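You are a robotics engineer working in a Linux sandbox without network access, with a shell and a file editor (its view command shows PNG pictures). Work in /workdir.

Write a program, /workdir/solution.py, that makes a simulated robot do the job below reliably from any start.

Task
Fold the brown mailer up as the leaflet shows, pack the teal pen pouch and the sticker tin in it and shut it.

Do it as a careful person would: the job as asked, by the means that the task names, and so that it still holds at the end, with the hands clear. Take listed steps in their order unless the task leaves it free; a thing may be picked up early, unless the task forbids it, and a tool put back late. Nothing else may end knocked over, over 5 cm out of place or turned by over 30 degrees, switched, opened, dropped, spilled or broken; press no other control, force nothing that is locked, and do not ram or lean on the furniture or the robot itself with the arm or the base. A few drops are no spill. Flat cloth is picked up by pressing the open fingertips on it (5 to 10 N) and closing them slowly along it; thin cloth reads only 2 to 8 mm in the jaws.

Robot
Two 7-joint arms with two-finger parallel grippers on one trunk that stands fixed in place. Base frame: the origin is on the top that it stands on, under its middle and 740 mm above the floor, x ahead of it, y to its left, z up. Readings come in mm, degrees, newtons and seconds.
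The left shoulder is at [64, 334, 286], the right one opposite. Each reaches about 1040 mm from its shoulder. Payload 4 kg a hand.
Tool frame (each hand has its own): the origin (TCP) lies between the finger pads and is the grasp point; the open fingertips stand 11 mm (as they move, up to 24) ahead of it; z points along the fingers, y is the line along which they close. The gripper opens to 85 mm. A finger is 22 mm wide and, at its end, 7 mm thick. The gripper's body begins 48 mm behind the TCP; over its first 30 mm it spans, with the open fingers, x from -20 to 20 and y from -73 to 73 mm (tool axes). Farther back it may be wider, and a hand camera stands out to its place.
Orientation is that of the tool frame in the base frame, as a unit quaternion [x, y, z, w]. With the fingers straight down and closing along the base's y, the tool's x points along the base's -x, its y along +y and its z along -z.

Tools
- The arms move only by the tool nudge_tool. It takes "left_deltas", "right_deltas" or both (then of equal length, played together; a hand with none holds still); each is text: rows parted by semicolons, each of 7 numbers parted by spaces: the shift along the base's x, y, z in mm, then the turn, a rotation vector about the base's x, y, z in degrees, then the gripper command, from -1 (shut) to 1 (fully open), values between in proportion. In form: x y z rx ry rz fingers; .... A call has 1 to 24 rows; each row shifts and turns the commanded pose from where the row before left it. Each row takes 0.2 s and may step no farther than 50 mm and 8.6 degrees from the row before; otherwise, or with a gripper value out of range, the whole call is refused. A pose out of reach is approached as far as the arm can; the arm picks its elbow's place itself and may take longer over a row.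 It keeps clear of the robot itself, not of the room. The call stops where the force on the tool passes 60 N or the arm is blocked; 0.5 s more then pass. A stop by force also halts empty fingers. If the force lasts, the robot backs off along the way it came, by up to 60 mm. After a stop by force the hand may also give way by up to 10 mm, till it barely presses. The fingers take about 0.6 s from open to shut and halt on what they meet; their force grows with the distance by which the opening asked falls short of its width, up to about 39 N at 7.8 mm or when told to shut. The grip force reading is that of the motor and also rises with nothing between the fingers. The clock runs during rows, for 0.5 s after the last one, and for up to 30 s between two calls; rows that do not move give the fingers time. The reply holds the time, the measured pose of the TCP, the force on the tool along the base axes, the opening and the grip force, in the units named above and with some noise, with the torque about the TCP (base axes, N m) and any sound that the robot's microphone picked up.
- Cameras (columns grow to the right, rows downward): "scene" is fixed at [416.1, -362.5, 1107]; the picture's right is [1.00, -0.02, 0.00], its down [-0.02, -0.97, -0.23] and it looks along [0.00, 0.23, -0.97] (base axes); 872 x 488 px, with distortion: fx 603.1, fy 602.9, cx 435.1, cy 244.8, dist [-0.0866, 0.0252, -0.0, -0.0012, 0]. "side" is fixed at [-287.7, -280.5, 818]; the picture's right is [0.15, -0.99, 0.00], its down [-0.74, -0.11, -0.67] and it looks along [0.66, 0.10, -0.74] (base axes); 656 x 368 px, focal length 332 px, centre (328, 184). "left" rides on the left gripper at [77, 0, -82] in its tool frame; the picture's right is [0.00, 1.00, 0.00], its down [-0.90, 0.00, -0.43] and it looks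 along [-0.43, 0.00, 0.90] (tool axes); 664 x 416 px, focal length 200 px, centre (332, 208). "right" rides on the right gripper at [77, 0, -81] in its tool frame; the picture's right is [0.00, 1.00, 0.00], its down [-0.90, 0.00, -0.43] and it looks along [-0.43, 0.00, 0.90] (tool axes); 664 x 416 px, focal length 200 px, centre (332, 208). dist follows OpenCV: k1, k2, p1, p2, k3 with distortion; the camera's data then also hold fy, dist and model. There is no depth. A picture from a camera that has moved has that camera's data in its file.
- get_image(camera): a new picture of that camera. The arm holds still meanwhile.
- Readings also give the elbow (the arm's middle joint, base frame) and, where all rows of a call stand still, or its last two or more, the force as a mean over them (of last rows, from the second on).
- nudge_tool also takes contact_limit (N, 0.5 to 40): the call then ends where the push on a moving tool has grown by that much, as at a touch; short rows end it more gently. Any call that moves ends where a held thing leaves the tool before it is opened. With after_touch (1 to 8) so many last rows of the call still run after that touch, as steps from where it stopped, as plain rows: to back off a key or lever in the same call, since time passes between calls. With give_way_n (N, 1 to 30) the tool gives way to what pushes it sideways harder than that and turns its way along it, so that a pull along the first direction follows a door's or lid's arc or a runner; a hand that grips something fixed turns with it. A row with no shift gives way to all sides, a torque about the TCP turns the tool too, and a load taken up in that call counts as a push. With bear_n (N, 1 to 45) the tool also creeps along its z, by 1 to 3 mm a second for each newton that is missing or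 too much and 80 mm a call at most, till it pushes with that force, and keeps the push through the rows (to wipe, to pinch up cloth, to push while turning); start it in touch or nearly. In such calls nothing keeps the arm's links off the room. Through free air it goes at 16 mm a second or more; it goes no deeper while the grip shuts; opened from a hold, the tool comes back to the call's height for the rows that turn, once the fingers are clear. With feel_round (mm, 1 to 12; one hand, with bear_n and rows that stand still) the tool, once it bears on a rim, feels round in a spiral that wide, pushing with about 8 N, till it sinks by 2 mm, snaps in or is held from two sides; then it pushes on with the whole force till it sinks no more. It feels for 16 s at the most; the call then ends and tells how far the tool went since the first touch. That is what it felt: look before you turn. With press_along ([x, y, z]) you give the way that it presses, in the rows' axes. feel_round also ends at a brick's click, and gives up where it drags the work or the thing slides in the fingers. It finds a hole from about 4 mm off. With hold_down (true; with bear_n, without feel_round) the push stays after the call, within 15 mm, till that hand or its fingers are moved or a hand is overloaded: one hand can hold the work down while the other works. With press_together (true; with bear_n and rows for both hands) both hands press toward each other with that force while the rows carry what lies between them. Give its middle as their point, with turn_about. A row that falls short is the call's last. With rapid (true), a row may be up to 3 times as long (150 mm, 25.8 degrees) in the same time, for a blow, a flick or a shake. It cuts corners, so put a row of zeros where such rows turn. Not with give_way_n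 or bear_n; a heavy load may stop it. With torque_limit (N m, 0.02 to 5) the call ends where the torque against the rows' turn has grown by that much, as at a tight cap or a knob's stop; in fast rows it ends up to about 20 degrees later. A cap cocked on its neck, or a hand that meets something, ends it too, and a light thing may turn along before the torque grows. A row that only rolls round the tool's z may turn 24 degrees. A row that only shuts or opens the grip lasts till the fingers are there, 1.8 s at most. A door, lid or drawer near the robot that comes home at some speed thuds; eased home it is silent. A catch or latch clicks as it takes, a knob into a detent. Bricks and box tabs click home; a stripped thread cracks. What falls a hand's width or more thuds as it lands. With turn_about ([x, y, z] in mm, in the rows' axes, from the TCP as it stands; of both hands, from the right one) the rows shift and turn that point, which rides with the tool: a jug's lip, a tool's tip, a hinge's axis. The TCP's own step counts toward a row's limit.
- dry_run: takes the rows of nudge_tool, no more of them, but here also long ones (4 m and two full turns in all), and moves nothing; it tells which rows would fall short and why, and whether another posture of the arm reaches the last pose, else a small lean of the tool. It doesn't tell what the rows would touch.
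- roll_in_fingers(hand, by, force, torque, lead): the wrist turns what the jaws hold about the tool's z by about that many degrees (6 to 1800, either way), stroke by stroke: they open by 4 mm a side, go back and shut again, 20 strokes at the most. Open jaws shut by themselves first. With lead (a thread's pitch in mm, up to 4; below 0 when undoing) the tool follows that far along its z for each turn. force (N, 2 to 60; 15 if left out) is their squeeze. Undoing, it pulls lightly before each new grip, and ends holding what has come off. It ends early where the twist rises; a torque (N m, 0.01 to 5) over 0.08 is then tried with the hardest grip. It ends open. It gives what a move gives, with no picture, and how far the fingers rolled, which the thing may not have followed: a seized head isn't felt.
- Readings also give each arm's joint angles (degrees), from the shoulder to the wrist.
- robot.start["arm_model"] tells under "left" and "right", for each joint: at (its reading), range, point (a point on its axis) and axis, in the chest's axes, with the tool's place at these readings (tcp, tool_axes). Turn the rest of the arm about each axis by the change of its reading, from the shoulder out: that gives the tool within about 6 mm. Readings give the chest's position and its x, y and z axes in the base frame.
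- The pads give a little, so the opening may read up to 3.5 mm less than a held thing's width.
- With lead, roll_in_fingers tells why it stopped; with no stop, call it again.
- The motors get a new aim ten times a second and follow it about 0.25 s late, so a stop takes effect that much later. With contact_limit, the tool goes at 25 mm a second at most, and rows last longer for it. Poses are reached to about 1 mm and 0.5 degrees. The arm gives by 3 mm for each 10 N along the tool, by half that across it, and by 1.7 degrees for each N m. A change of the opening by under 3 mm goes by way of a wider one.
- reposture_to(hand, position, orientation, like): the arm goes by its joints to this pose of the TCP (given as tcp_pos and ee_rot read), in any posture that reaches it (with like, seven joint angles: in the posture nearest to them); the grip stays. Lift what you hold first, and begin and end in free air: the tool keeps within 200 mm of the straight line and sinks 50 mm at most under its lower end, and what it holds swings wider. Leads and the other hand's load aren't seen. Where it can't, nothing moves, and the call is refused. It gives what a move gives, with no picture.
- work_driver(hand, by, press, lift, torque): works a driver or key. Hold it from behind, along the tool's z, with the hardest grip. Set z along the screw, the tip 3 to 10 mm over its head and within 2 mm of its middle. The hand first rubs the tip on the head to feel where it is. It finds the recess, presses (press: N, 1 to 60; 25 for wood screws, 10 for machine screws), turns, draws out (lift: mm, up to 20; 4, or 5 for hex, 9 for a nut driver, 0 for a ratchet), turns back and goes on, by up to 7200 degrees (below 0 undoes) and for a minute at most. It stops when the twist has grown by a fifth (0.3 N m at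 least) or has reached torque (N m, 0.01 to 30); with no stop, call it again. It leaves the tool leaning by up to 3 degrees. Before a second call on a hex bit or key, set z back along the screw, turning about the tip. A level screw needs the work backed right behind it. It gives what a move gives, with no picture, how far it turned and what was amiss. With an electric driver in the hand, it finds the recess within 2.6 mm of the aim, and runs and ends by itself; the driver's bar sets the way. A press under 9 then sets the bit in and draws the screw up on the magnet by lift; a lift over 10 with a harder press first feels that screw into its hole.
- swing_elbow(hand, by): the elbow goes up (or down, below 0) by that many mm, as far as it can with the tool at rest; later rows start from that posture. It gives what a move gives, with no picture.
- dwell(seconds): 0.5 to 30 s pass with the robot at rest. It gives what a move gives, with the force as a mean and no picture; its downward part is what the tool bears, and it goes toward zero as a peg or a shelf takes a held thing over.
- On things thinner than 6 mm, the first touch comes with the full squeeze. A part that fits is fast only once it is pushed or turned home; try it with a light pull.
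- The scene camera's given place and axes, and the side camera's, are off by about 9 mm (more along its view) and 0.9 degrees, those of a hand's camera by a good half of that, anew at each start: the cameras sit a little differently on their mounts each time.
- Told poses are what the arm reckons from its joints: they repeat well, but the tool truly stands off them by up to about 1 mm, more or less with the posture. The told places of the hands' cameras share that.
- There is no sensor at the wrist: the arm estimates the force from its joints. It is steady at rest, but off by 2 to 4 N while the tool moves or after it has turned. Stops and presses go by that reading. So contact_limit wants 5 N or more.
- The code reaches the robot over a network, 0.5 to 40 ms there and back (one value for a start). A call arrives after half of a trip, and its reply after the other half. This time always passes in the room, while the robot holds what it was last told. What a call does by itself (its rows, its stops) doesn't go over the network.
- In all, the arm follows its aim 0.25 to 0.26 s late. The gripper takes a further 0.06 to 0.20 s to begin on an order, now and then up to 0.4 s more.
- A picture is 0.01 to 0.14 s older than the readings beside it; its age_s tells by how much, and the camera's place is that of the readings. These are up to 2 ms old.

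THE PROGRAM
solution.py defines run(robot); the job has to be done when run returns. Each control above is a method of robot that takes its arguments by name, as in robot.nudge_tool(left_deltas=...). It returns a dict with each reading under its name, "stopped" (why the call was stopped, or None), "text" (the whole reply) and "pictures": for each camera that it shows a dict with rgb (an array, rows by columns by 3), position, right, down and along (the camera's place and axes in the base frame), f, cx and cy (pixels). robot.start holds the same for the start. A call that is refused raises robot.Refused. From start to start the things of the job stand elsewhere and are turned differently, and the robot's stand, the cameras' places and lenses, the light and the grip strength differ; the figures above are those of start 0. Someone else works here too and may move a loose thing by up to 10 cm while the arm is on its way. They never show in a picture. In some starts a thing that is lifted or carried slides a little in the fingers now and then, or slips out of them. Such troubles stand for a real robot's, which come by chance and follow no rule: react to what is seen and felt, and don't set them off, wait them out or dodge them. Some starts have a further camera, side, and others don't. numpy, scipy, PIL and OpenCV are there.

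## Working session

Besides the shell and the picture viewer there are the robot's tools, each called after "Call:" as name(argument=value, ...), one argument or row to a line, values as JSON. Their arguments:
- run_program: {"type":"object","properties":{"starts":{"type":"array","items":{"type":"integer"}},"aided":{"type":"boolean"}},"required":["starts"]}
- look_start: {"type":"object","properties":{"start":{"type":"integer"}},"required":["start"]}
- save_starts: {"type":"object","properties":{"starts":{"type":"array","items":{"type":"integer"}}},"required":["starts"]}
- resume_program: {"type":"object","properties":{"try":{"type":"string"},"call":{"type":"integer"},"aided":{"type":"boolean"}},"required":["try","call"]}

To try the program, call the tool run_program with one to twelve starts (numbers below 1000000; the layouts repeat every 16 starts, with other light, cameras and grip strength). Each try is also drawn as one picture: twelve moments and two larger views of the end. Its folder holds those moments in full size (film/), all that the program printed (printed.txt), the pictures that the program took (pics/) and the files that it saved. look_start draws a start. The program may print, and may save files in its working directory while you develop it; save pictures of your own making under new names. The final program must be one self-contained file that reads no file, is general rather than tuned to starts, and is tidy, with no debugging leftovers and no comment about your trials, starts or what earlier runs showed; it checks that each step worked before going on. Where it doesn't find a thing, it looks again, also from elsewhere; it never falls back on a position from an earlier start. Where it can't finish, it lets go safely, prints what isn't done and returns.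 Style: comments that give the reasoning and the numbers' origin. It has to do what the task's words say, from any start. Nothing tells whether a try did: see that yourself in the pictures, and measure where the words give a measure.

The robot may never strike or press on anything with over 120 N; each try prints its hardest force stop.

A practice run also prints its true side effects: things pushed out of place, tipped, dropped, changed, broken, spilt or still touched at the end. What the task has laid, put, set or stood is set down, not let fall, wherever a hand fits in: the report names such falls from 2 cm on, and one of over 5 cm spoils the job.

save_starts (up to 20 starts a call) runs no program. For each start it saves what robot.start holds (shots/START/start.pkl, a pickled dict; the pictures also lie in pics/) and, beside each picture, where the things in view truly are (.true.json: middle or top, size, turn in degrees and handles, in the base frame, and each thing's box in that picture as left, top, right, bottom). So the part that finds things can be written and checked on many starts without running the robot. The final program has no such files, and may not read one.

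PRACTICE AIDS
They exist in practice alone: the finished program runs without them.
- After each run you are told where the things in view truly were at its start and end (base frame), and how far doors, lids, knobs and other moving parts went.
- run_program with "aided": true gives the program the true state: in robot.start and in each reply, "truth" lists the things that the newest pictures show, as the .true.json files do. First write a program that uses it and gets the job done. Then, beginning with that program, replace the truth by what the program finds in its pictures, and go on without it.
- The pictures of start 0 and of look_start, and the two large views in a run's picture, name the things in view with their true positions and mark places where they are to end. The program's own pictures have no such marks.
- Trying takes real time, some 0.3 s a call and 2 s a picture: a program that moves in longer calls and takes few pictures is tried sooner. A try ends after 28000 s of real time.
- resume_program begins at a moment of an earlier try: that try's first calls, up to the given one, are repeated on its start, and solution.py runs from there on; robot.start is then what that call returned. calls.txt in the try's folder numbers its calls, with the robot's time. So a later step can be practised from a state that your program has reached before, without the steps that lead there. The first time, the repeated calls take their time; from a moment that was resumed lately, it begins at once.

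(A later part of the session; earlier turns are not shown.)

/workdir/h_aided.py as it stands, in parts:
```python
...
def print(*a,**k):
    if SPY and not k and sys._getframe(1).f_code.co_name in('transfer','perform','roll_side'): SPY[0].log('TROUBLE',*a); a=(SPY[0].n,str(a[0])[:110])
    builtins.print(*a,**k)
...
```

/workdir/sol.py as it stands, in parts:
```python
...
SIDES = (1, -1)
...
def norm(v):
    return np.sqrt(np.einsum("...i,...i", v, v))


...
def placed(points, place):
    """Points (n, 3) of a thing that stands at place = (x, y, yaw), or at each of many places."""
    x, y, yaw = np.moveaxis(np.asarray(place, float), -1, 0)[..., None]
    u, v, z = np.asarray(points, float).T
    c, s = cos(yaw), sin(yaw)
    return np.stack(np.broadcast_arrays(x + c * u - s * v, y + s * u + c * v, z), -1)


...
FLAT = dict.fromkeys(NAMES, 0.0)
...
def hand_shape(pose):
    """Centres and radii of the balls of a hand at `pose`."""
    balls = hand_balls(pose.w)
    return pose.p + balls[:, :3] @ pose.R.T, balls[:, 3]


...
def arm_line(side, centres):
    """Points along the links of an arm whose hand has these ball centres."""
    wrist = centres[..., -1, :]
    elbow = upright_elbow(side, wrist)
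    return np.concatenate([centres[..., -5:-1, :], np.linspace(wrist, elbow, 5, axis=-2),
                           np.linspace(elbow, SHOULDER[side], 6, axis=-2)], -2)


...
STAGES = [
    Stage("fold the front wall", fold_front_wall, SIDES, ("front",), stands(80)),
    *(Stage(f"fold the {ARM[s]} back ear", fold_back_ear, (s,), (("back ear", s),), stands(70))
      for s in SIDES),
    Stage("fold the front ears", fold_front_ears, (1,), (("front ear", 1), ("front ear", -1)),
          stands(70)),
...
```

```bash
cd /workdir && sed -n 341,641p src/70_job.py
```

```text
        grasp = grasp.raised(self.ground(source) - 3 * boxed)  # it may have slid off the pouch
        opened = grasp.jaws(thing.width + 24)
        self.travel(side, opened.raised(75).at(source))
        seen, place = look_again()
        if not seen:
            raise Trouble("it is not where it was")
        self.arms.move({side: [opened.raised(75).at(place), opened.raised(25).at(place)]}, step=20)
        look_again()
        force = self.arms.read(side, "wrist_force")[2]
        self.arms.move({side: [opened.at(place)]}, step=7)
        if self.arms.read(side, "wrist_force")[2] > force + 5:
            raise Trouble("a finger came down on it")
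        self.arms.move({side: [grasp.at(place)]})
        if abs(self.arms.read(side, "width") - thing.height) < 5:
            self.topple(thing, side, grasp, place)
            raise Trouble("it stood on its edge")
        self.arms.move({side: [grasp.raised(70 if boxed else 15).at(place)]}, step=8)
        if abs(self.arms.read(side, "width") - thing.width) > 5:
            raise Trouble("it does not sit well in the fingers")

    def topple(self, thing, side, grasp, place):
        """Lay a thing flat that stands on its edge between the fingers: one of them pushes it
        over, away from the table's edge."""
        wide = grasp.jaws(85).raised(24).at(place)
        shift = max(wide.R[:, 1], -wide.R[:, 1], key=lambda way: self.room.on_table(wide.p + way))
        self.arms.move({side: [wide.raised(-24)]})
        self.arms.move({side: [wide, wide._replace(p=wide.p + 58 * shift)]}, step=6)
        self.things[thing] = place + 37 * shift

    def put(self, thing, side, grasp, target):
        """Over the box the hand keeps to the front, away from the lid, until it is nearly in.
        It opens with its tips 19 over the table: any deeper, its knuckles wedge between the walls.
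        On the table it feels its way down, since the thing may hang tilted in the fingers."""
        def check_grip():
            if not self.arms.holds(side):
                raise Trouble("it slipped out of the fingers")

        boxed = self.ground(target) > 0
        aside = boxed * 25 * rot(Z, self.place[2])[:, 1]
        down = grasp.raised(boxed * max(self.ground(target), 13.5) - 0.5).at(target)
        self.travel(side, grasp.raised(88 if boxed else 20).at(target - aside), thing, grasp)
        check_grip()
        if boxed:
            self.confirm()
            way = [grasp.raised(70).at(target - 0.6 * aside), grasp.raised(45).at(target), down]
            self.arms.move({side: way}, step=8)
        else:
            self.arms.touch_down(side, down.p[2])
        check_grip()
        self.things[thing] = target
        opened = grasp.jaws(thing.width + 5)
        self.arms.move({side: [self.arms.aim[side].jaws(opened.w)]})
        self.arms.move({side: [opened.raised(75).at(target), opened.raised(95).at(target - aside)]},
                       step=15)

    def transfer(self, thing, how):
        """One attempt to move a thing; a look afterwards tells where it really is."""
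        _, side, grasp, source, target = how
        above = [grasp.jaws(70).raised(70).at(place) for place in np.linspace(source, target, 5)]
        self.make_way(-side, above + [grasp.at(source), grasp.at(target)], 25)
        try:
            self.pick(thing, side, grasp, source)
            self.put(thing, side, grasp, target)
        except Trouble as trouble:
            print(f"{thing.name}: {trouble}")
            if self.arms.holds(side):
                self.put(thing, side, grasp, source)
            else:
                self.let_go([side])
        if not self.spot(thing, side, self.things[thing]):
            self.search(thing)

    def best_parking(self, thing, *keep_clear):
        """Like `best_transfer`, to a handy spot on the table that is clear of these balls."""
        spots = grid(np.arange(150, 700, 35), np.arange(-750, 751, 35), np.arange(0, 360, 30))
        spots = spots[self.room.on_table(spots) > 50]
        others = np.vstack([*keep_clear, self.clutter(thing)])
        centres, radius = placed(thing.balls()[:, :3], spots), thing.width / 2
        gap = np.min([(norm(centres[..., :2] - ball[:2]) - ball[3]).min(-1) for ball in others], 0)
        handy = np.min([self.room.strain_at(side, tip(0, 0, 8, cam=cam, w=70), spots)
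                        for side in SIDES for cam in (90, -90)], 0)
        penalty = (3 * squeeze(gap - radius - 10, 30) + 2 * handy
                   + squeeze(self.room.gap(centres).min(-1) - radius, 40)
                   + squeeze(self.room.on_table(centres).min(-1) - radius, 40)
                   + norm((spots - self.things[thing])[:, :2]) / 1000)
        best = np.argsort(penalty)[:600]
        room = (thing.length - thing.width) * 0.42
        options = grasps(thing, np.unique([-room, 0, room]), range(-45, 31, 15))
        return self.best_transfer(thing, self.things[thing], options, spots[best], penalty[best])

    def make_room(self, thing):
        """Slide the box away from a thing that has come to lie too near it to be gripped."""
        distance = norm((self.places - self.things[thing])[:, :2])
        near = norm((self.place - self.things[thing])[:2]) < 280
        if self.locked and near and self.best_parking(thing).cost > 1:
            cost = (self.costs[self.todo[0], self.todo[0].sides[0]] + 3 * squeeze(distance - 200, 150)
                    + apart(self.places, self.place) / 300)
            self.slide(self.places[cost.argmin()])

    def centre_pouch(self):
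        """Beside a wall the pouch cannot be gripped. So two fingertips draw it to the middle of
        the box, or push it in by its end if they find it propped on the rim. The other hand pins
        the box by the top of a side, or it would slide along."""
        u, v, turn = local(self.things[POUCH], self.place) - self.place[2] * Z
        s, finger = 1 if u > 0 else -1, partial(tip, lean=max(0, v / 2))
        pin = tip(-s * EAR_U, -20, 66, lean=8, tilt=-s * 25)
        above = finger(u, np.clip(v, -28, 28), 115, cam=turn % 180 - 180, w=40)
        self.reach({s: above, -s: pin.raised(50)})
        self.arms.touch_down(s)
        depth = above.p[2] - self.arms.aim[s].p[2] + 4
        if depth > 65:
            way = [above.raised(-depth), finger(0, 0, 115 - depth, w=40)]
        else:
            beyond = max(placed([95 * Y, -95 * Y], (u, v, turn)), key=norm)[:2]
            way = [above, finger(*beyond, 115), finger(*beyond, 69), finger(s * 70, 0, 69)]
        self.press(-s, pin, 6)
        self.move({s: way}, step=6, turn=4)
        self.move({s: [way[-1].raised(85)], -s: [pin.raised(50)]})
        self.peer(POUCH)

    def pack(self, thing, turns):
        """Set a thing down in the middle of the box, by way of a handier spot if that helps. It
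        lies well if it leaves 10 mm along the walls for the wings and the tuck flap. If it has
        slipped and lies askew in the box, the pouch is drawn straight and the tin taken out."""
        options = grasps(thing, [0], thing.leans)
        for _ in range(2 * TRIES):
            start = self.things[thing]
            rim = local(placed(thing.outline(0, 0), start), self.place)
            if (abs(rim[:, :2]) < (78, 45)).all():
                self.packed.append(thing)
                del self.things[thing]
                return
            if not self.ground(start):
                self.make_room(thing)
                targets = placed([2 * Y], self.place) + grid([0], [0], self.place[2] + vec(*turns))
                how = self.best_transfer(thing, start, options, targets)
                if how.cost > 0.7:
                    first = self.best_parking(thing)
                    if self.best_transfer(thing, first.target, options, targets).cost < how.cost - 0.3:
                        how = first
                self.transfer(thing, how)
            elif thing is POUCH:
                self.centre_pouch()
            else:
                self.transfer(thing, self.best_parking(thing))
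            self.measure()

    # ------------------------------------------------------------------------ the box's place

    def rehearse(self):
        """Run each stage dry, from the creases that are folded whichever hand has led before,
        and rate the places for it; more finely where there is little room."""
        def rate(places):
            self.places = np.vstack([self.places, places])
            for key, rehearsal in self.rehearsals.items():
                self.costs[key] = np.r_[self.costs.get(key, []), rehearsal.cost(self.room, places)]

        folds = FLAT
        for stage in STAGES:
            for side in stage.sides:
                self.rehearsals[stage, side] = Rehearsal(stage, side, folds)
            folds = {name: min(self.rehearsals[stage, side].folds[name] for side in stage.sides)
                     for name in NAMES}
        rate(PLACES)
        for stage in STAGES:
            cost = np.min([self.costs[stage, side] for side in stage.sides], 0)
            if cost.min() > 0.3:
                rate(np.vstack([place + NEAR_BY for place in self.places[np.argsort(cost)[:6]]]))

    def plan(self):
        """The leading hand and the place for each stage still to do, with the least strain and
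        the least sliding in all. The box's present place is the last candidate."""
        costs = [np.array([np.r_[self.costs[stage, side],
                                 self.rehearsals[stage, side].cost(self.room, self.place[None])]
                           for side in stage.sides]) for stage in self.todo]
        # Only places that are among the best for some run of stages are worth comparing.
        sums = np.cumsum([0 * costs[0][0]] + [cost.min(0) for cost in costs], 0)
        worthy = np.unique([np.r_[np.argsort(sums[last] - sums[first])[:30], len(self.places)]
                            for last in range(len(sums)) for first in range(last)])
        places = np.vstack([self.places, self.place])[worthy]
        distance = apart(places[:, None], places)
        choices, ahead = [], 0
        for stage, cost in zip(self.todo[::-1], costs[::-1]):
            slide = 1e6 if stage in STAGES[-2:] else SLIDE_COST  # a half shut box offers no hold
            per_mm = 1 / 800 if stage is STAGES[0] else 1 / 2000  # and the flat blank a poor one
            total = slide * (distance > 0) + per_mm * distance + cost[:, worthy].min(0) + ahead
            choices.insert(0, total.argmin(1))
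            ahead = total.min(1)
        plan, here = [], -1
        for stage, cost, choice in zip(self.todo, costs, choices):
            here = choice[here]
            plan.append((stage, stage.sides[cost[:, worthy[here]].argmin()], places[here]))
        return plan

    def best_hold(self, path):
        """The hold that takes the box farthest along a path with the least strain, and how far.
        Holds beside or behind the trunk are avoided: the way there is narrow."""
        found, progress = [], np.linspace(0, 1, len(path))
        for hold in box_holds(self.folds):
            holding = {side: pose for side, (_, pose) in hold.items()}
            cost = sum(np.max([self.room.strain_at(side, pose.raised(z), path) for z in (0, 80)], 0)
                       + squeeze(placed([pose.p], path)[:, 0, 0], 200)
                       for side, pose in holding.items())
            if len(hold) == 2:
                cost += crossing(holding, path)
            worth = progress + 0.3 * (progress == 1) - np.maximum.accumulate(cost)
            worth[progress < 0.3] = -np.inf
            found.append((worth.max(), hold, path[:worth.argmax() + 1]))
        return max(found, key=lambda option: option[0])[1:]

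    def slide(self, goal):
        """Slide the box to a place, taking a new hold whenever the last one runs out of room."""
        for _ in range(6):
            if apart(self.place, goal) < 8:
                return
            card = thinned(box_edges(self.folds))
            hold, path = self.best_hold(self.room.slide_path(card, self.place, goal))
            ready, holding = ({side: poses[k] for side, poses in hold.items()} for k in (0, 1))
            for idle in set(SIDES) - set(hold):
                self.make_way(idle, [ready[-idle].at(place) for place in (path[0], *path[::-3])], 25)
            self.reach({side: pose.raised(70) for side, pose in ready.items()})
            self.move({side: [pose.raised(70), pose.raised(10), pose] for side, pose in ready.items()})
            self.move({side: [pose] for side, pose in holding.items()}, step=3)
            self.arms.move({side: [pose.at(place) for place in path[1:]]
                            for side, pose in holding.items()})
            self.place = path[-1]
            self.move({side: [pose] for side, pose in ready.items()}, step=5)
            self.move({side: [pose.raised(90)] for side, pose in ready.items()})
            self.measure()
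        raise Trouble("the box does not slide to its place")

    def prepare(self):
        """Clear the room that the work will take and slide the box to the next stage's place.
        Returns the hand that leads in that stage."""
        plan = self.plan()
        _, side, goal = plan[0]
        if self.folds["floor"] > 8:  # tipped up, the box offers no hold
            goal = self.place
        card = thinned(box_edges(self.folds))
        path = self.room.slide_path(card, self.place, goal) if apart(self.place, goal) >= 8 else []
        swept = [np.c_[placed(card, place), np.full(len(card), 30)] for place in path[1::3]]
        for stage, lead, place in plan:
            balls = self.rehearsals[stage, lead].footprint()
            swept.append(np.c_[placed(balls[:, :3], place), balls[:, 3]])
        swept = np.unique(np.round(np.vstack(swept) / (8, 8, 1000, 8)) * 8, axis=0)
        for _ in range(2 * TRIES):
            in_way = [thing for thing, place in self.things.items()
                      if not (self.locked and self.ground(place))
                      and least_gap(placed(thing.balls()[:, :3], place), thing.width / 2, swept) < 8]
            if not in_way:
                self.slide(goal)
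                return side
            self.make_room(in_way[0])
            self.transfer(in_way[0], self.best_parking(in_way[0], swept))
        raise Trouble("there is no room for the work")

    def recover(self, stage, overview):
        """Let go, step back and see what state the box is in and where the things are."""
        self.release()
        self.go(overview)
        tips = (0, 20, 42) if stage.work is raise_back_wall and not self.locked else ()
        guesses = [{}] + [{"floor": angle, "back": angle} for angle in tips]
        if stage.work in (raise_back_wall, fold_other_side):
            guesses += [{**guess, **state} for guess in guesses
                        for side in set(SIDES) - self.locked for state in side_states(side)]
        self.measure(stage.creases, guesses, 160)
        self.find_things(self.look())

    def perform(self, stage):
        shaken = False
        for attempt in range(TRIES):
            try:
                if shaken:
                    self.recover(stage, OVERVIEWS[1 - attempt % 2])
                    shaken = False
                if not stage.done(self, stage):
                    stage.work(self, self.prepare())
                    self.measure(stage.creases)
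                if stage.done(self, stage):
                    return
            except (Trouble, self.robot.Refused) as trouble:
                print(f"{stage.name}: {trouble}")
                shaken = True
        raise Trouble(f"could not {stage.name}")

    def work(self):
        self.survey()
        self.rehearse()
        while self.todo:
            self.perform(self.todo[0])
            self.todo.pop(0)


def run(robot):
    job = Job(robot)
    try:
        job.work()
    except (Trouble, robot.Refused) as trouble:
        print(f"Stopped: {trouble}. Not done: {', '.join(stage.name for stage in job.todo)}.")
        with suppress(robot.Refused):
            job.release()
```

```bash
cd /workdir && cat rpl.py q3.py && cat runs/083_start806/printed.txt && cut -c1-150 runs/083_start806/calls.txt | tail -50
```

```text
"views of an unhooked run, with the arms reckoned from the hand cameras"
import json,os,sol
from sol import *
np.set_printoptions(precision=1,suppress=True)
class Run:
    def __init__(s,name):
        s.d='/workdir/runs/'+name+'/pics/'; C=[int(l.split()[0]) for l in open(s.d+'../calls.txt') if 'get_image' in l]
        s.F=dict(zip(C,sorted((f[:-4] for f in os.listdir(s.d) if f.endswith('png') and f[:3]!='000'),key=lambda f:int(f.split('_')[0]))))
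        s.job=j=Job.__new__(Job); j.mounts,j.colours,j.folds,j.locked,j.things,j.packed=Mounts(),{},dict(FLAT),set(),{},[]
    def pic(s,n): p=json.load(open(s.d+s.F[n]+'.json')); p['rgb']=cv2.imread(s.d+s.F[n]+'.png')[...,::-1].copy(); return p
    def pose(s,n,w=0):
        p=s.pic(n); R=np.array([p['right'],p['down'],p['along']]).T@np.array([[0,1,0],[-.902,0,-.431],[-.431,0,.902]]); return Pose(p['position']-R@vec(77,0,-82),R,w)
    def views(s,*ns,w=0):
        cams=[s.F[n].split('_')[1] for n in ns]; balls=np.vstack([TRUNK]+[np.r_[SHOULDER[k],72] for k in SIDES]+[arm_balls(1 if c=='left' else -1,s.pose(n,w)) for n,c in zip(ns,cams) if c!='scene'])
        P={c:s.pic(n) for n,c in zip(ns,cams)}; V=s.job.views_of(P,balls,cams)
        for v in V: v.rgb=P[v.camera]['rgb']
        return V
from rpl import *
r=Run('083_start806'); j=r.job; print(j.take_stock(r.views(4,5,6)),j.things.values(),j.room.leaflet)
ims=[]
for n,w in ((12,74),(14,74),(20,24)):
    V=r.views(n,w=w); print(n,r.pose(n).p,r.pose(n).R[:,2],[s.find(V,partial(j.may_lie,TIN),(80,234),130) for s in (TIN,TIN.on_edge())]); ims+=V
V=[]
for ns in ((26,27,28),(31,32,33),(36,37,38)):
    V+=r.views(*ns); print(TIN.find(V,partial(j.may_lie,TIN)),TIN.find(V,None,(78,252),20))
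ims+=[V[0],V[2],V[7]]
def draw(v): im=v.rgb[...,::-1].copy(); im[v.free<.5]//=2; im[v.tin()>.9]=(0,0,255); return cv2.resize(im,(560,350))
cv2.imwrite('v/a.png',np.vstack([np.hstack(list(map(draw,ims[k:k+3]))) for k in (0,3)]))
sticker tin: it does not sit well in the fingers
fold the front wall: the sticker tin is nowhere to be seen
sticker tin: it is not where it was
fold the front wall: the sticker tin is nowhere to be seen
sticker tin: it is not where it was
fold the front wall: the sticker tin is nowhere to be seen
sticker tin: it is not where it was
fold the front wall: the sticker tin is nowhere to be seen
sticker tin: it is not where it was
fold the front wall: the sticker tin is nowhere to be seen
Stopped: could not fold the front wall. Not done: fold the front wall, fold the left back ear, fold the right back ear, fold the front ears, raise the back wall, fold the left side, fold the right side, pack the pen pouch, pack the sticker tin, crease the tuck flap, fold the wings in, shut the lid, press the box square.
115 208.3 s nudge_tool
116 208.4 s get_image
117 208.4 s get_image
118 208.4 s get_image
119 211.5 s nudge_tool
120 214.1 s nudge_tool
121 214.2 s get_image
122 214.2 s get_image
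123 214.2 s get_image
124 220.1 s nudge_tool
125 225.3 s nudge_tool
126 225.4 s get_image
127 225.4 s get_image
128 225.5 s get_image
129 227.2 s nudge_tool
130 228.1 s nudge_tool
131 233.4 s nudge_tool
132 238.6 s nudge_tool
133 238.6 s get_image
134 238.6 s get_image
135 238.7 s get_image
136 239.7 s get_image
137 239.7 s get_image
138 239.8 s get_image
139 246.1 s nudge_tool
140 246.2 s get_image
141 247.2 s nudge_tool
142 248.1 s nudge_tool
143 248.1 s get_image
144 250.8 s nudge_tool
145 255.2 s nudge_tool
146 255.2 s get_image
147 255.3 s get_image
148 255.3 s get_image
149 258.4 s nudge_tool
150 261.0 s nudge_tool
151 261.0 s get_image
152 261.1 s get_image
153 261.1 s get_image
154 267.0 s nudge_tool
155 268.2 s reposture_to
156 269.3 s reposture_to
157 270.5 s reposture_to
158 271.6 s reposture_to
159 276.6 s nudge_tool
160 276.7 s get_image
161 276.7 s get_image
162 276.7 s get_image
163 278.6 s nudge_tool
164 279.6 s nudge_tool
```

```bash
cd /workdir && cat runs/083_start814/printed.txt; cat runs/083_start808/printed.txt; cat h_resume.py; cat z1.py; cat z2.py; cat mk fk
```

```text
fold the wings in: left hand out of reach, approached as far as the arm can: row 2 (row 2: the arm would meet the other arm; short by 32.0 mm and 0.0 degrees)
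fold the wings in: the fingers missed the card
fold the wings in: the fingers missed the card
fold the wings in: the fingers missed the card
fold the wings in: the fingers missed the card
Stopped: could not fold the wings in. Not done: fold the wings in, shut the lid, press the box square.
pen pouch: left hand out of reach, approached as far as the arm can: row 2 (row 2: the arm would meet the other arm; short by 28.0 mm and 1.0 degrees)
pen pouch: left hand out of reach, approached as far as the arm can: row 2 (row 2: the arm would meet the other arm; short by 26.0 mm and 0.0 degrees)
pen pouch: left hand out of reach, approached as far as the arm can: row 2 (row 2: the arm would meet the other arm; short by 24.0 mm and 0.0 degrees)
pen pouch: left hand out of reach, approached as far as the arm can: row 2 (row 2: the arm would meet the other arm; short by 25.0 mm and 0.0 degrees)
fold the front wall: left hand out of reach, approached as far as the arm can: row 1 (row 1: the arm would meet the other arm; short by 35.0 mm and 0.0 degrees)
pen pouch: it slipped out of the fingers


import glob,os
def restore(robot,run,call):
    "a Dev job in the state of an earlier try"
    robot.start.setdefault('arm_model',pickle.load(open('/workdir/shots/0/start.pkl','rb'))['arm_model'])
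    spy=Spy(robot); spy.n=call; job=spy.job=Dev(spy); d='/workdir/runs/'+run
    f=[f for f in sorted(glob.glob(d+'/state*.pkl')) if int(f[-7:-4])<=call][-1]
    n,vs,room,mounts,things,packed,left=pickle.load(open(f,'rb'))
    vars(job).update(vs); job.room=Room.__new__(Room); vars(job.room).update(room); vars(job.mounts).update(mounts)
    job.arms.wall_gap=job.room.wall_gap
    by={t.name:t for t in (POUCH,TIN)}; job.things={by[k]:v for k,v in things.items()}; job.packed=[by[k] for k in packed]; job.todo=STAGES[len(STAGES)-left:]
    job.locked={s for s in SIDES if job.folds['inner',s]==90}
    for s in SIDES:
        if job.arms.read(s,'width')<13: job.arms.aim[s]=job.arms.aim[s].jaws(0)
    return job
def show(job,*names,cams=('scene',),save=None,tag='',adopt=False):
    "print true creases"
    spy=job.robot; spy.T={}
    for c in cams:
        r=spy.get_image(camera=c)
        if save is not None: cv2.imwrite('x%s_%s.png'%(save,c),r['pictures'][c]['rgb'][...,::-1])
    T=spy.T
    if adopt:
        job.place=true_place(T); job.folds.update({k:T[n]['now'] for k,n in TN.items() if n in T})
    print(spy.n,tag,' '.join('%s=%s'%(short(k),'%.0f'%T[TN[k]]['now'] if TN[k] in T else '?') for k in names),open('log.txt').read().strip().split('\n')[-1].split(' ',3)[-1][:150])
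def verbose(job,names,cams):
    "print the true creases after every move"
    move=job.move
    def m(*a,**k): move(*a,**k); show(job,*names,cams=cams)
    job.move=m
def at(robot,RUN,CALL):
    job=restore(robot,RUN,CALL)
    import pickle
    L=[pickle.load(open(f,'rb')) for f in sorted(glob.glob('/workdir/runs/%s/look*.pkl'%RUN))]
    job.place=[l for l in L if l['n']>CALL][0]['place']
    return job
def fresh(robot,layout,left,things,packed):
    "a Dev job with a finished open box, from the truth"
    robot.start.setdefault('arm_model',pickle.load(open('/workdir/shots/0/start.pkl','rb'))['arm_model'])
    spy=Spy(robot); job=spy.job=Dev(spy); job.room=Room.__new__(Room); vars(job.room).update(vars(pickle.load(open('/workdir/rooms2.pkl','rb'))[layout][0])); job.arms.wall_gap=job.room.wall_gap
    for c in CAMERAS: spy.get_image(camera=c)
    job.place=true_place(spy.T); job.folds.update(front=88,back=87); job.locked={1,-1}; job.todo=STAGES[len(STAGES)-left:]
    for s in SIDES: job.folds.update(dict.fromkeys(side_creases(s),90))
    job.things,job.packed=things,packed
    return job
def finish(job,left):
    job.rehearse()
    try:
        while job.todo and len(job.todo)>left: job.perform(job.todo[0]); job.todo.pop(0)
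        print('DONE')
    except Exception as e: print('FAIL',job.todo[0].name,repr(e)); job.robot.log(traceback.format_exc())
import json
def pic(d,name):
    p=json.load(open(f'{d}/{name}.json')); p['rgb']=cv2.imread(f'{d}/{name}.png')[...,::-1].copy(); return p
def run(robot):
    d='/workdir/runs/077_start718/pics'
    S=pickle.load(open('/workdir/shots/718/start.pkl','rb'))
    robot.start.setdefault('arm_model',S['arm_model'])
    spy=Spy(robot); spy.n=6; job=spy.job=Dev(spy)
    now=job.arms.reply; job.arms.reply=S; at_start=job.robot_balls(); job.arms.reply=now
    views=job.views_of({c:pic(d,n+'_'+c) for c,n in zip(CAMERAS,('005','006','007'))},job.robot_balls())+job.views_of({c:pic(d,'000_'+c) for c in CAMERAS},at_start)
    job.take_stock(views); print(job.room.edges,job.room.leaflet,job.place)
    try:
        job.rehearse()
        while len(job.todo)>11: job.perform(job.todo[0]); job.todo.pop(0)
    except Exception as e: print('FAIL',job.todo[0].name,spy.n,repr(e)); spy.log(traceback.format_exc())
def run(robot):
    robot.start.setdefault('arm_model',pickle.load(open('/workdir/shots/0/start.pkl','rb'))['arm_model'])
    job=fresh(robot,704%16,1,{},[POUCH,TIN]); N=['front','back','lid','tuck']
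    job.folds.update(lid=92,tuck=86); job.folds.update({('wing',s):89 for s in SIDES}); job.measure(); job.measure()
    verbose(job,N,CAMERAS); hb=job.held_back
    def h(s): print('held',s,hb(s)); return hb(s)
    job.held_back=h
    finish(job,0)
    square_box(job,-1); print(job.square)
#!/bin/bash
# ./mk [hook.py] : join sources; solution.py = sol.py + hook
cd /workdir; cat src/*.py > sol.py; cat sol.py $@ > solution.py; python3 -c "import solution"
#!/bin/bash
# fk A B : offline planner on two lists of layouts
(python3 fake.py $1 > /tmp/f1 & python3 fake.py $2 > /tmp/f2; wait; cat /tmp/f1 /tmp/f2 | sed 's/  */ /g; s/\[ /[/g; s/ T [a-z ]* \([0-9.]*\)[^]]*][^]]*]/ T\1/g; s/[+-]1\[[^]]*]>\[[^]]*] //g' | tr -d '\n' | sed 's/==/\n/g' | sed "s/ S [0-9]* \[[^]]*]/ S/g; s/'swing \([a-z_]*\)': (\([0-9]*\).0,)/\1 \2/g; s/s sim, [0-9]*s cpu, [0-9]* swings//"); echo
```

```bash
cd /workdir && sed -i 's/^import json,os,sol/import json,os,sol,types/; s/s.job=j=Job.__new__(Job);/s.job=j=Job.__new__(Job); j.arms=types.SimpleNamespace();/' rpl.py && python3 q3.py
```

```text
0.6101339 dict_values([array([ 198., -340.,   75.]), array([ 78., 230.,  -7.])]) [-220.  -28.   76.]
12 [ 80.4 222.9 100.7] [-0.1  0.5 -0.9] [(array([ 78., 231.,   0.]), np.float32(0.50354916)), (array([ 80., 212., 104.]), np.float32(0.49682432))]
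14 [ 82.5 203.3  50.6] [-0.   0.5 -0.9] [(array([ 78., 228.,  -7.]), np.float32(0.28174093)), (array([ 78., 194.,  75.]), np.float32(0.2933043))]
20 [ 86.3 169.1 101.6] [-0.   0.5 -0.9] [(array([ 75., 247.,  -7.]), np.float32(0.23346621)), (array([ 75., 213.,  83.]), np.float32(0.2668227))]
(array([ 76., 247.,  -7.]), np.float32(0.23102209)) (array([ 76., 247.,  -7.]), np.float32(0.5800262))
(array([ 76., 247.,  -7.]), np.float32(0.2531623)) (array([ 76., 247.,  -7.]), np.float32(0.64562845))
(array([ 76., 248.,  -7.]), np.float32(0.25157812)) (array([ 76., 248.,  -7.]), np.float32(0.64398164))
```

View /workdir/v/a.png

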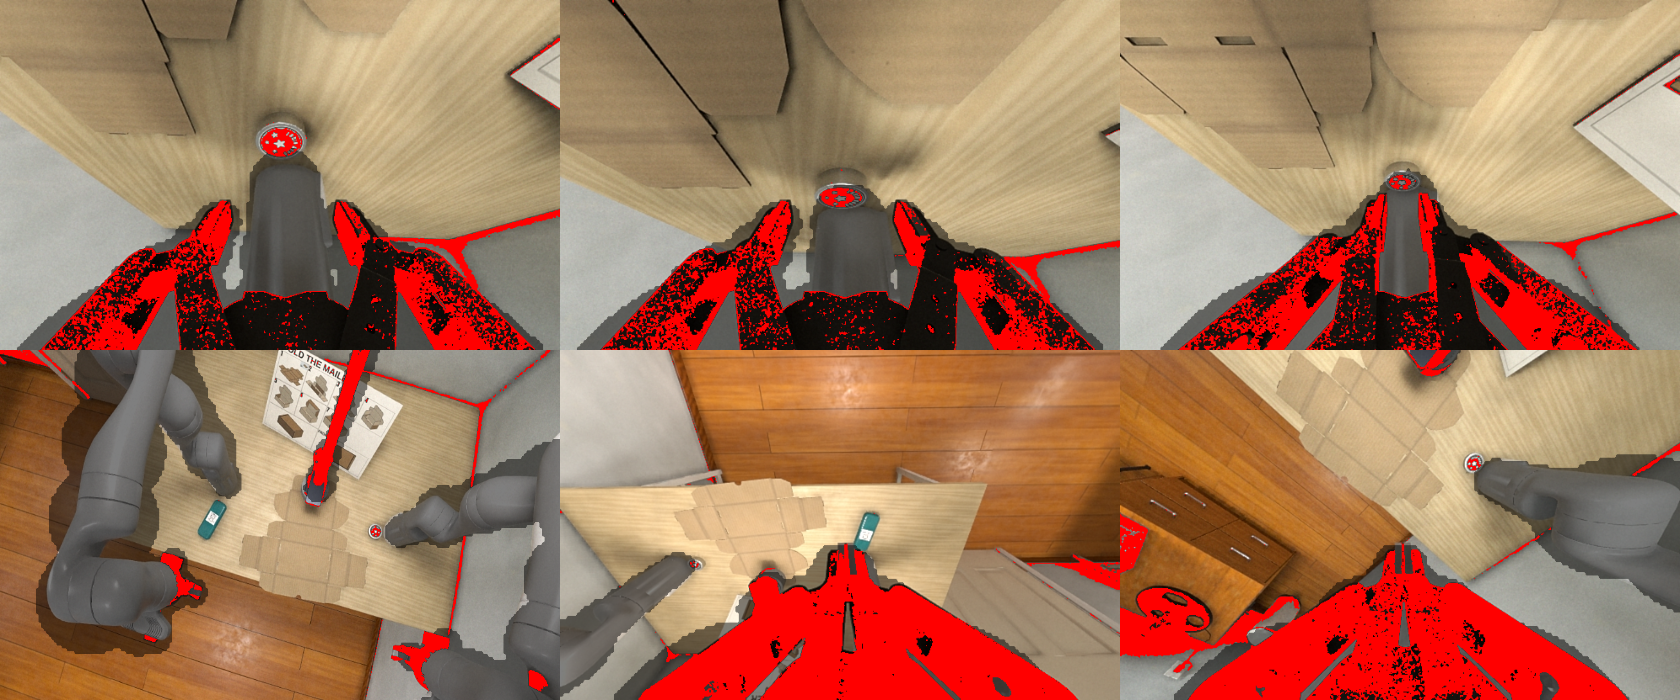

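```bash
cd /workdir && grep -l "on its edge" runs/*/printed.txt; cat ed.py; cat h_aided.py; cat fake.py; cat > q4.py <<'E'
import pickle,sol
from sol import *
np.set_printoptions(precision=2,suppress=True)
class R(Rehearsal):
    def move(self,paths,**_):
        for poses in zip(*paths.values()):
            self.all.append({**self.hands,**dict(zip(paths,poses))})
        super().move(paths)
def dist(poses,places):
    left, right = (arm_line(side, placed(hand_shape(poses[side])[0], places)) for side in SIDES)
    d = norm(left[:, :, None] - right[:, None]); d[:, :5, :5] = np.inf
    return d.min((1,2))
P=np.array([(304,-173,94),(304,0,90),(304,173,90),(400,0,90),(250,0,90),(350,0,70),(350,0,110)],float)
folds=FLAT
for st in STAGES:
    for s in st.sides:
        R.all=[]; r=R(st,s,folds)
        print(st.name,s,np.min([dist(p,P) for p in r.pairs],0).round(),np.min([dist(p,P) for p in r.all if len(p)==2],0).round())
    folds=r.folds
E
python3 q4.py
```

```text
runs/062_start507/printed.txt
runs/068_start603/printed.txt
import glob
def sub(a,b,n=1):
    hits=[f for f in sorted(glob.glob('/workdir/src/*.py')) if a in open(f).read()]
    c=sum(open(f).read().count(a) for f in hits)
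    assert c==n or (n==0 and c),(c,a[:70])
    for f in hits: s=open(f).read(); open(f,'w').write(s.replace(a,b))
def redef(name,new,cls=None):
    "replace (or delete) a top-level def/class, or a method of cls"
    import ast
    for f in sorted(glob.glob('/workdir/src/*.py')):
        s=open(f).read(); body=ast.parse(s).body
        if cls: body=[m for c in body if getattr(c,'name',0)==cls for m in c.body]
        for n in body:
            if getattr(n,'name',0)==name:
                L=s.split('\n'); a=min([n.lineno]+[d.lineno for d in n.decorator_list])-1; b=n.end_lineno
                if not new.strip(): b+=1 if cls else 2
                open(f,'w').write('\n'.join(L[:a]+(new.strip('\n').split('\n') if new.strip() else [])+L[b:])); return
    raise KeyError(name)


import sys,pickle,time,traceback
sys.path.insert(0,'/workdir')
np.set_printoptions(precision=1,suppress=True,linewidth=190)
TN={'front':'front wall','back':'back wall','lid':'lid','tuck':'tuck flap'}
for s_,n_ in ((1,'right'),(-1,'left')):
    for a_,b_ in {'front ear':'front ear','back ear':'back ear','wing':'lid wing','outer':'outer wall','top':'wall top','inner':'inner wall'}.items(): TN[a_,s_]=n_+' '+b_
REF={'back wall':(0,56.6),'front wall':(0,-56.6),'left outer wall':(-98.3,0),'right outer wall':(98.3,0)}
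def short(n): return n if isinstance(n,str) else ''.join(w[0] for w in n[0].split())+'+-'[n[1]<0]
def true_place(T):
    t=T['brown mailer']
    A=np.array([(0,0)]+[REF[k] for k in REF if k in T])@[1,1j]; B=np.array([t['centre'][:2]]+[T[k]['pivot'][:2] for k in REF if k in T])@[1,1j]
    r=((B-B.mean())*np.conj(A-A.mean())).sum()+3300*np.exp(1j*np.radians(t['yaw'])); r/=abs(r); c=B.mean()-r*A.mean(); return np.array([c.real,c.imag,np.degrees(np.angle(r))])
class Spy:
    "logs calls and collects truth"
    def __init__(s,robot): s.r=robot; s.start=robot.start; s.Refused=robot.Refused; s.T={}; s.n=0; s.f=open('log.txt','w'); s.g=open('joints.txt','w'); s.job=None; s.pics={}; SPY.append(s)
    def __getattr__(s,name):
        def call(**kw):
            r=getattr(s.r,name)(**kw); s.n+=1
            if name=='get_image':
                for t in r.get('truth',[]): s.T[t['name'].replace('brown mailer ','')]=t
                p=dict(r['pictures'][kw['camera']]); p['rgb']=cv2.imencode('.png',p['rgb'],[cv2.IMWRITE_PNG_COMPRESSION,1])[1]; s.pics[kw['camera']]=p
            else:
                fr=[f for f in traceback.extract_stack()[:-1] if f.name not in('move','send','work','run','call','wait')and 'solution' in f.filename]
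                line='%d %.0fs %s'%(s.n,r['clock'],'>'.join(f.name for f in fr[-2:])+(' '+name if name!='nudge_tool' else ''))
                pl=s.job.place if s.job.place is not None else np.zeros(3)
                for sd,h in ARM.items():
                    R=Rotation.from_quat(r[h+'_ee_rot']).as_matrix(); p=np.array(r[h+'_tcp_pos'])+R[:,2]*tip_length(min(85,r[h+'_width']))
                    line+=' %s%s[%.0f %.0f %.0f] F[%.0f %.0f %.0f] w%.0f'%(h[0],'*' if h+'_deltas' in kw else '',*local(p,pl),*(np.array(r[h+'_wrist_force'])@rot(Z,pl[2])),r[h+'_width'])
                print(s.n,fr[-1].name if fr else '-',*[x for h in ARM.values() for k in ('tcp_pos','ee_rot','elbow','joint angles') for x in r[h+'_'+k]],file=s.g,flush=True)
                for k,v in r.items():
                    if v and not(k in('text','clock','truth','pictures') or k.startswith(('left_','right_','chest')) or 'joints allow' in k or 'so far' in k): line+=' | %s: %s'%(k[:40],str(v)[:110])
                s.log(line)
            return r
        return call
    def log(s,*a): print(*a,file=s.f,flush=True)
class Dev(Job):
    looks=0
    def look(self,cameras=CAMERAS):
        self.robot.T={}; views=Job.look(self,cameras); self.looks+=1
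        rec=dict(pictures=dict(self.robot.pics),reply={k:v for k,v in self.arms.reply.items() if k not in('pictures','truth')},T=self.robot.T,place=self.place,folds=dict(self.folds),errors=self.mounts.errors,colours=self.colours,n=self.robot.n,
                 by='>'.join(f.name for f in traceback.extract_stack()[-4:-1]),stage=self.todo[0].name if self.todo else 'end')
        pickle.dump(rec,open('look%02d.pkl'%self.looks,'wb')); return views
    def measure(self,*a,**k):
        before=self.place
        try: Job.measure(self,*a,**k)
        finally:
            T=self.robot.T; tf={k:T[n]['now'] for k,n in TN.items() if n in T}; last=getattr(self,'last',FLAT); self.last={**last,**tf}; t=T.get('brown mailer')
            self.robot.log('LOOK',self.looks,self.place.round().astype(int),'moved %.0f'%apart(self.place,before),*(['err',self.place-true_place(T)]+['tilt',t['tilt'],t['centre'][2]]*(t['tilt']>0 or t['centre'][2]>2) if t else []),
              ' '.join('%s=%.0f(%.0f)'%(short(k),tf[k],self.folds[k]) for k in tf if abs(tf[k]-last[k])>2.5 or abs(tf[k]-self.folds[k])>8) if T else ' '.join('%s=(%.0f)'%(short(k),self.folds[k]) for k in (a[0] if a else ())))
    def sight(self,thing,how,*a):
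        place=self.things[thing]; got=how(self,thing,*a); t=self.robot.T.get({POUCH:'teal pen pouch',TIN:'sticker tin'}[thing]); p=self.things[thing]
        if not got or norm((p-place)[:2])>8 or t and (t['tilt']>2 or norm(p[:2]-t['centre'][:2])>6): self.robot.log('SIGHT',self.looks,thing.name,got,'expected',place,'seen',p,'true',t and (t['centre'],t['yaw'],t['tilt']))
        return got
    def spot(self,thing,*a): return self.sight(thing,Job.spot,*a)
    def search(self,thing): return self.sight(thing,Job.search)
    def find_things(self,views):
        s=Job.find_things(self,views); self.robot.log('FIND',*['%s %.2f %s'%(t.name,v,self.things.get(t)) for t,v in s.items()]); return s
    def take_stock(self,views):
        s=Job.take_stock(self,views); self.robot.log('STOCK %.2f'%s,self.place,*self.things.values()); return s
    def prepare(self):
        st=self.todo[0]; self.robot.log('=====',st.name); self.tries=getattr(self,'tries',[])+[st.name]
        if self.tries.count(st.name)>3: raise SystemError('third try')
        pickle.dump((self.robot.n,{k:v for k,v in vars(self).items() if k in('colours','place','folds')},vars(self.room),vars(self.mounts),{t.name:p for t,p in self.things.items()},[t.name for t in self.packed],len(self.todo)),open('state%03d.pkl'%self.robot.n,'wb'))
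        return Job.prepare(self)
    def plan(self):
        p=Job.plan(self); self.robot.log('PLAN',' '.join('%+d'%s+(str(q.astype(int)) if i==0 or apart(q,p[i-1][2])>0 else '') for i,(_,s,q) in enumerate(p))); return p
    def transfer(self,thing,h):
        self.robot.log('TRANSFER',thing.name[-5:],'%.1f'%h.cost,h.side,'y%.0f lean%.0f'%(h.grasp.p[1],atan2(h.grasp.R[1,2],-h.grasp.R[2,2])),h.source.astype(int),h.target.astype(int)); return Job.transfer(self,thing,h)
import builtins
SPY=[]
def print(*a,**k):
    if SPY and not k and sys._getframe(1).f_code.co_name in('transfer','perform','roll_side'): SPY[0].log('TROUBLE',*a); a=(SPY[0].n,str(a[0])[:110])
    builtins.print(*a,**k)
def run(robot):
    spy=Spy(robot); job=spy.job=Dev(spy)
    try: job.work(); print('DONE',job.arms.reply['clock'])
    except Exception as e: print('FAIL',job.todo[0].name,spy.n,repr(e)); spy.log(traceback.format_exc())
"kinematic fake robot: checks the logic of the planner offline"
from data import *
from sol import *
import sol,time,sys
def parts(room,sd,pose):
    log=[]; sq=sol.squeeze; sol.squeeze=lambda m,w:(log.append((m,sq(m,w))),sq(m,w))[1]; room.strain(sd,*hand_shape(pose)); sol.squeeze=sq
    return ' '.join('%s%.0f'%(n,m) for n,(m,c) in zip('near far bend straight roll trunk other gap elbow'.split(),log) if c>.2)
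import kin
LIM=np.array(kin.M['left']['range'])*.97
def follow(sd,q,pose):
    k=kin.K[ARM[sd]]
    for part in (.25,.33,.5,1,1):
        t,S,P,A=k.fk(q); e=np.r_[(pose.p-t)/300,Rotation.from_matrix(pose.R@S.T).as_rotvec()]; J=np.r_[np.cross(A,t-P).T/300,A.T]
        for _ in range(3):
            n=q+part*np.degrees(J.T@np.linalg.solve(J@J.T+(1e-5 if _==0 else 3e-3)*np.eye(6),e)); out=(n<LIM[:,0])|(n>LIM[:,1]); out[[3,5,6]]=False
            if not out.any(): break
            J=J*~out
        q=n
    return q
def elbow_of(sd,q): return kin.K[ARM[sd]].fk(q)[2][3]
def swing(sd,q,pose,by):
    k=kin.K[ARM[sd]]; z0=elbow_of(sd,q)[2]
    for _ in range(80):
        t,S,P,A=k.fk(q); n=np.linalg.svd(np.r_[np.cross(A,t-P).T/300,A.T])[2][-1]
        c=max((q+2*n,q-2*n),key=lambda c:elbow_of(sd,c)[2])
        if elbow_of(sd,c)[2]<=P[3][2]+.01 or P[3][2]>z0+by: break
        q=follow(sd,c,pose)
    return q
REC=[]
class Fake:
    Refused=KeyError; least=3
    def swing_elbow(s,hand,by):
        sd=1 if hand=='left' else -1; s.q[sd]=swing(sd,s.q[sd],s.P[sd],by); s.swings+=1; return s.reply()
    def reposture_to(s,hand,position,orientation,like):
        sd=1 if hand=='left' else -1
        if like[1]!=10:
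            s.swings+=1; s.t+=1; d=norm(kin.K[hand].fk((s.q[sd]+like)/2)[0]-s.P[sd].p); s.q[sd]=follow(sd,np.array(like),s.P[sd]); import traceback; k='swing '+[f.name for f in traceback.extract_stack()[:-3] if f.name not in('move','mind_elbows')][-1]; s.worst[k]=s.worst.get(k,0)+1; s.worst['dev']=max(s.worst.get('dev',0),round(d,1)); return s.reply()
        s.q[sd]=swing(sd,kin.K[hand].best(hand,s.P[sd].p,s.P[sd].R)[0],s.P[sd],500); print(' REPOSTURE',sd,end=''); return s.reply()
    def __init__(s):
        s.P={sd:tip(380,sd*260,390,cam=0,w=85) for sd in SIDES}; s.swings=0; s.q={sd:swing(sd,kin.K[h].best(h,s.P[sd].p,s.P[sd].R)[0],s.P[sd],500) for sd,h in ARM.items()}; s.t=0; s.job=None; s.start=s.reply(); s.worst={}; s.why={}
    def reply(s):
        r=dict(stopped=None,clock=s.t,heard='click',arm_model=kin.M,**{'chest position':[0,0,285.8]})
        for sd,h in ARM.items():
            p=s.P[sd]; r.update({h+'_tcp_pos':p.p,h+'_ee_rot':Rotation.from_matrix(p.R).as_quat(),h+'_width':max(p.w,s.least),h+'_elbow':elbow_of(sd,s.q[sd]),h+'_wrist_force':0*Z,h+'_joint angles':s.q[sd]})
        return r
    def dwell(s,seconds): s.t+=seconds; return s.reply()
    def nudge_tool(s,**kw):
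        import traceback; who='>'.join([f.name for f in traceback.extract_stack()[:-1] if f.name not in('move','send','work','go','<module>')][-3:])
        rows={sd:[list(map(float,l.split())) for l in kw[h+'_deltas'].split(';')] for sd,h in ARM.items() if h+'_deltas' in kw}
        for rr in zip(*rows.values()):
            for sd,r in zip(rows,rr):
                r=np.array(r); assert norm(r[:3])<=50 and norm(r[3:6])<=8.6; p=s.P[sd]; s.P[sd]=Pose(p.p+r[:3],rot(r[3:6],norm(r[3:6]))@p.R,(r[6]+1)*42.5)
                s.q[sd]=follow(sd,s.q[sd],s.P[sd]); el=elbow_of(sd,s.q[sd]); g=s.job.room.wall_gap(el); REC.append((sd,who,s.P[sd],el,s.q[sd],g))
                if abs(s.q[sd][[0,2,4]]).max()>150 or abs(s.q[sd][2])>80: s.worst['ROLL '+who]=round(abs(s.q[sd][1])); s.why['ROLL '+who]=(sd,s.q[sd][[0,2,4]].astype(int).tolist())
                m=kin.K[ARM[sd]].margin(s.q[sd])
                if m<min(-4,s.worst.get('LIMIT '+who,0)): s.worst['LIMIT '+who]=round(m); s.why['LIMIT '+who]=(sd,s.q[sd].astype(int).tolist())
                if g<min(100,s.worst.get('WALL '+who,999)): s.worst['WALL '+who]=round(g); s.why['WALL '+who]=(sd,round(s.job.room.wall_gap(upright_elbow(sd,s.P[sd].drawn(HAND).p))))
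                if 'go_to' in who:
                    g=least_gap(*hand_shape(s.P[sd]),Job.clutter(types.SimpleNamespace(folds=s.job.folds,place=s.job.place,things={})))
                    if g<min(0,s.worst.get('BOX '+who,0)): s.worst['BOX '+who]=round(g); s.why['BOX '+who]=(sd,s.job.todo[0].name,local(s.P[sd].p,s.job.place).astype(int).tolist())
                st=s.job.room.strain(sd,*hand_shape(s.P[sd]))
                if st>max(.7,s.worst.get('strain '+who,0)): s.worst['strain '+who]=round(st,1); s.why['strain '+who]=(sd,s.P[sd].p.astype(int).tolist(),parts(s.job.room,sd,s.P[sd]))
            a,b=(arm_balls(sd,s.P[sd]) for sd in SIDES); g=least_gap(a[:,:3],a[:,3],b); s.t+=.2
            if g<0: s.worst['gap '+who]=min(round(g),s.worst.get('gap '+who,0))
        s.t+=.5; return s.reply()
class J(Job):
    def survey(s): pass
    def measure(s,unsure=(),guesses=({},),reach=0): s.folds.update(guesses[0])
    def spot(s,*a): return True
    def look(s): pass
    def listen(s): return 2
    def held_back(s,_): return 5
    def transfer(s,thing,h):
        print('  T',thing.name[-5:],'%.1f'%h.cost,h.side,'y%.0f lean%.0f'%(h.grasp.p[1],atan2(h.grasp.R[1,2],-h.grasp.R[2,2])),h.source.astype(int),h.target.astype(int),end=''); s.robot.least=thing.width; Job.transfer(s,thing,h); s.robot.least=3
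    def best_hold(s,path): hold,path=Job.best_hold(s,path); print('  S',len(s.todo),*['%+d%s>%s'%(k,*[v[1].at(p).p[:2].astype(int) for p in path[[0,-1]]]) for k,v in hold.items() if len(hold)>1],path[-1].astype(int),end=''); return hold,path
R=pickle.load(open('rooms2.pkl','rb'))
for n in map(int,sys.argv[1:]):
    import copy; i=n%16; rng=np.random.default_rng(n); R=pickle.load(open('rooms2.pkl','rb'))
    if n>15: r=R[i][0]; r.edges=[(o,l+rng.uniform(-4,4),w) for o,l,w in r.edges]; r.leaflet=r.leaflet+rng.uniform(-1,1,3)*(8,8,2)
    if n==414: vars(r).update(pickle.load(open('runs/060_start414/state006.pkl','rb'))[2])
    if n==718: r.edges=[(np.array(o,float),l,w) for o,l,w in (((1,0),752,True),((0,1),832,False),((-1,0),95,False),((0,-1),448,True))]; r.leaflet=vec(452,204,-76)
    t=time.time(); f=Fake(); j=f.job=J(f); T=truth(i); j.room=R[i][0]; j.arms.wall_gap=j.room.wall_gap; j.place=T['box']; j.things={POUCH:T['pouch'],TIN:T['tin']}; print('==',n,end=''); j.place=vec(139,160,129.1) if n==718 else j.place
    try: j.work()
    except Trouble as e: print('TROUBLE',e)
    pickle.dump(REC,open('/tmp/rec%d.pkl'%n,'wb')); REC.clear()
    print('\n   %.0fs sim, %.0fs cpu, %d swings'%(f.t,time.time()-t,f.swings),{k:(float(v),*f.why.get(k,())) for k,v in f.worst.items() if not -4<v<0})
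fold the front wall 1 [175. 165. 142. 139. 174. 121. 179.] [168. 163. 126. 137. 173. 118. 177.]
fold the front wall -1 [138. 165. 170. 139. 174. 179. 121.] [120. 163. 161. 137. 173. 177. 118.]
fold the left back ear 1 [256. 270. 247. 269. 272. 255. 262.] [122. 140. 153. 145. 137. 148. 134.]
fold the right back ear -1 [245. 270. 259. 269. 272. 262. 255.] [153. 140. 123. 145. 137. 134. 148.]
fold the front ears 1 [153. 169. 154. 169. 168. 160. 160.] [153. 169. 154. 169. 168. 160. 160.]
raise the back wall 1 [206. 222. 206. 225. 220. 215. 214.] [206. 184. 166. 185. 184. 173. 192.]
raise the back wall -1 [206. 222. 206. 225. 220. 214. 215.] [163. 184. 204. 185. 184. 192. 173.]
fold the left side 1 [241. 260. 263. 261. 258. 267. 249.] [189. 206. 197. 207. 204. 204. 197.]
fold the right side -1 [260. 260. 242. 261. 258. 249. 267.] [194. 182. 165. 185. 180. 174. 188.]
pack the pen pouch 1 [291. 319. 294. 316. 321. 300. 300.] [291. 319. 294. 316. 321. 300. 300.]
pack the sticker tin 1 [291. 319. 294. 316. 321. 300. 300.] [291. 319. 294. 316. 321. 300. 300.]
crease the tuck flap 1 [157. 217. 231. 206. 223. 230. 172.] [134. 153. 164. 155. 151. 158. 144.]
crease the tuck flap -1 [235. 217. 166. 206. 223. 172. 230.] [161. 153. 135. 155. 151. 144. 158.]
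fold the wings in 1 [187. 254. 290. 236. 270. 288. 194.] [142. 193. 176. 192. 193. 181. 164.]
fold the wings in -1 [297. 254. 196. 236. 270. 194. 288.] [175. 193. 150. 192. 193. 164. 181.]
shut the lid 1 [220. 190. 148. 168. 204. 129. 220.] [157. 151. 139. 139. 157. 124. 165.]
shut the lid -1 [138. 190. 211. 168. 204. 220. 129.] [136. 151. 153. 139. 157. 165. 124.]
press the box square 1 [211. 173.  90. 138. 191.  95. 221.] [189. 173.  90. 130. 191.  95. 202.]
press the box square -1 [ 82. 173. 198. 138. 191. 221.  95.] [ 82. 173. 178. 130. 191. 202.  95.]
```

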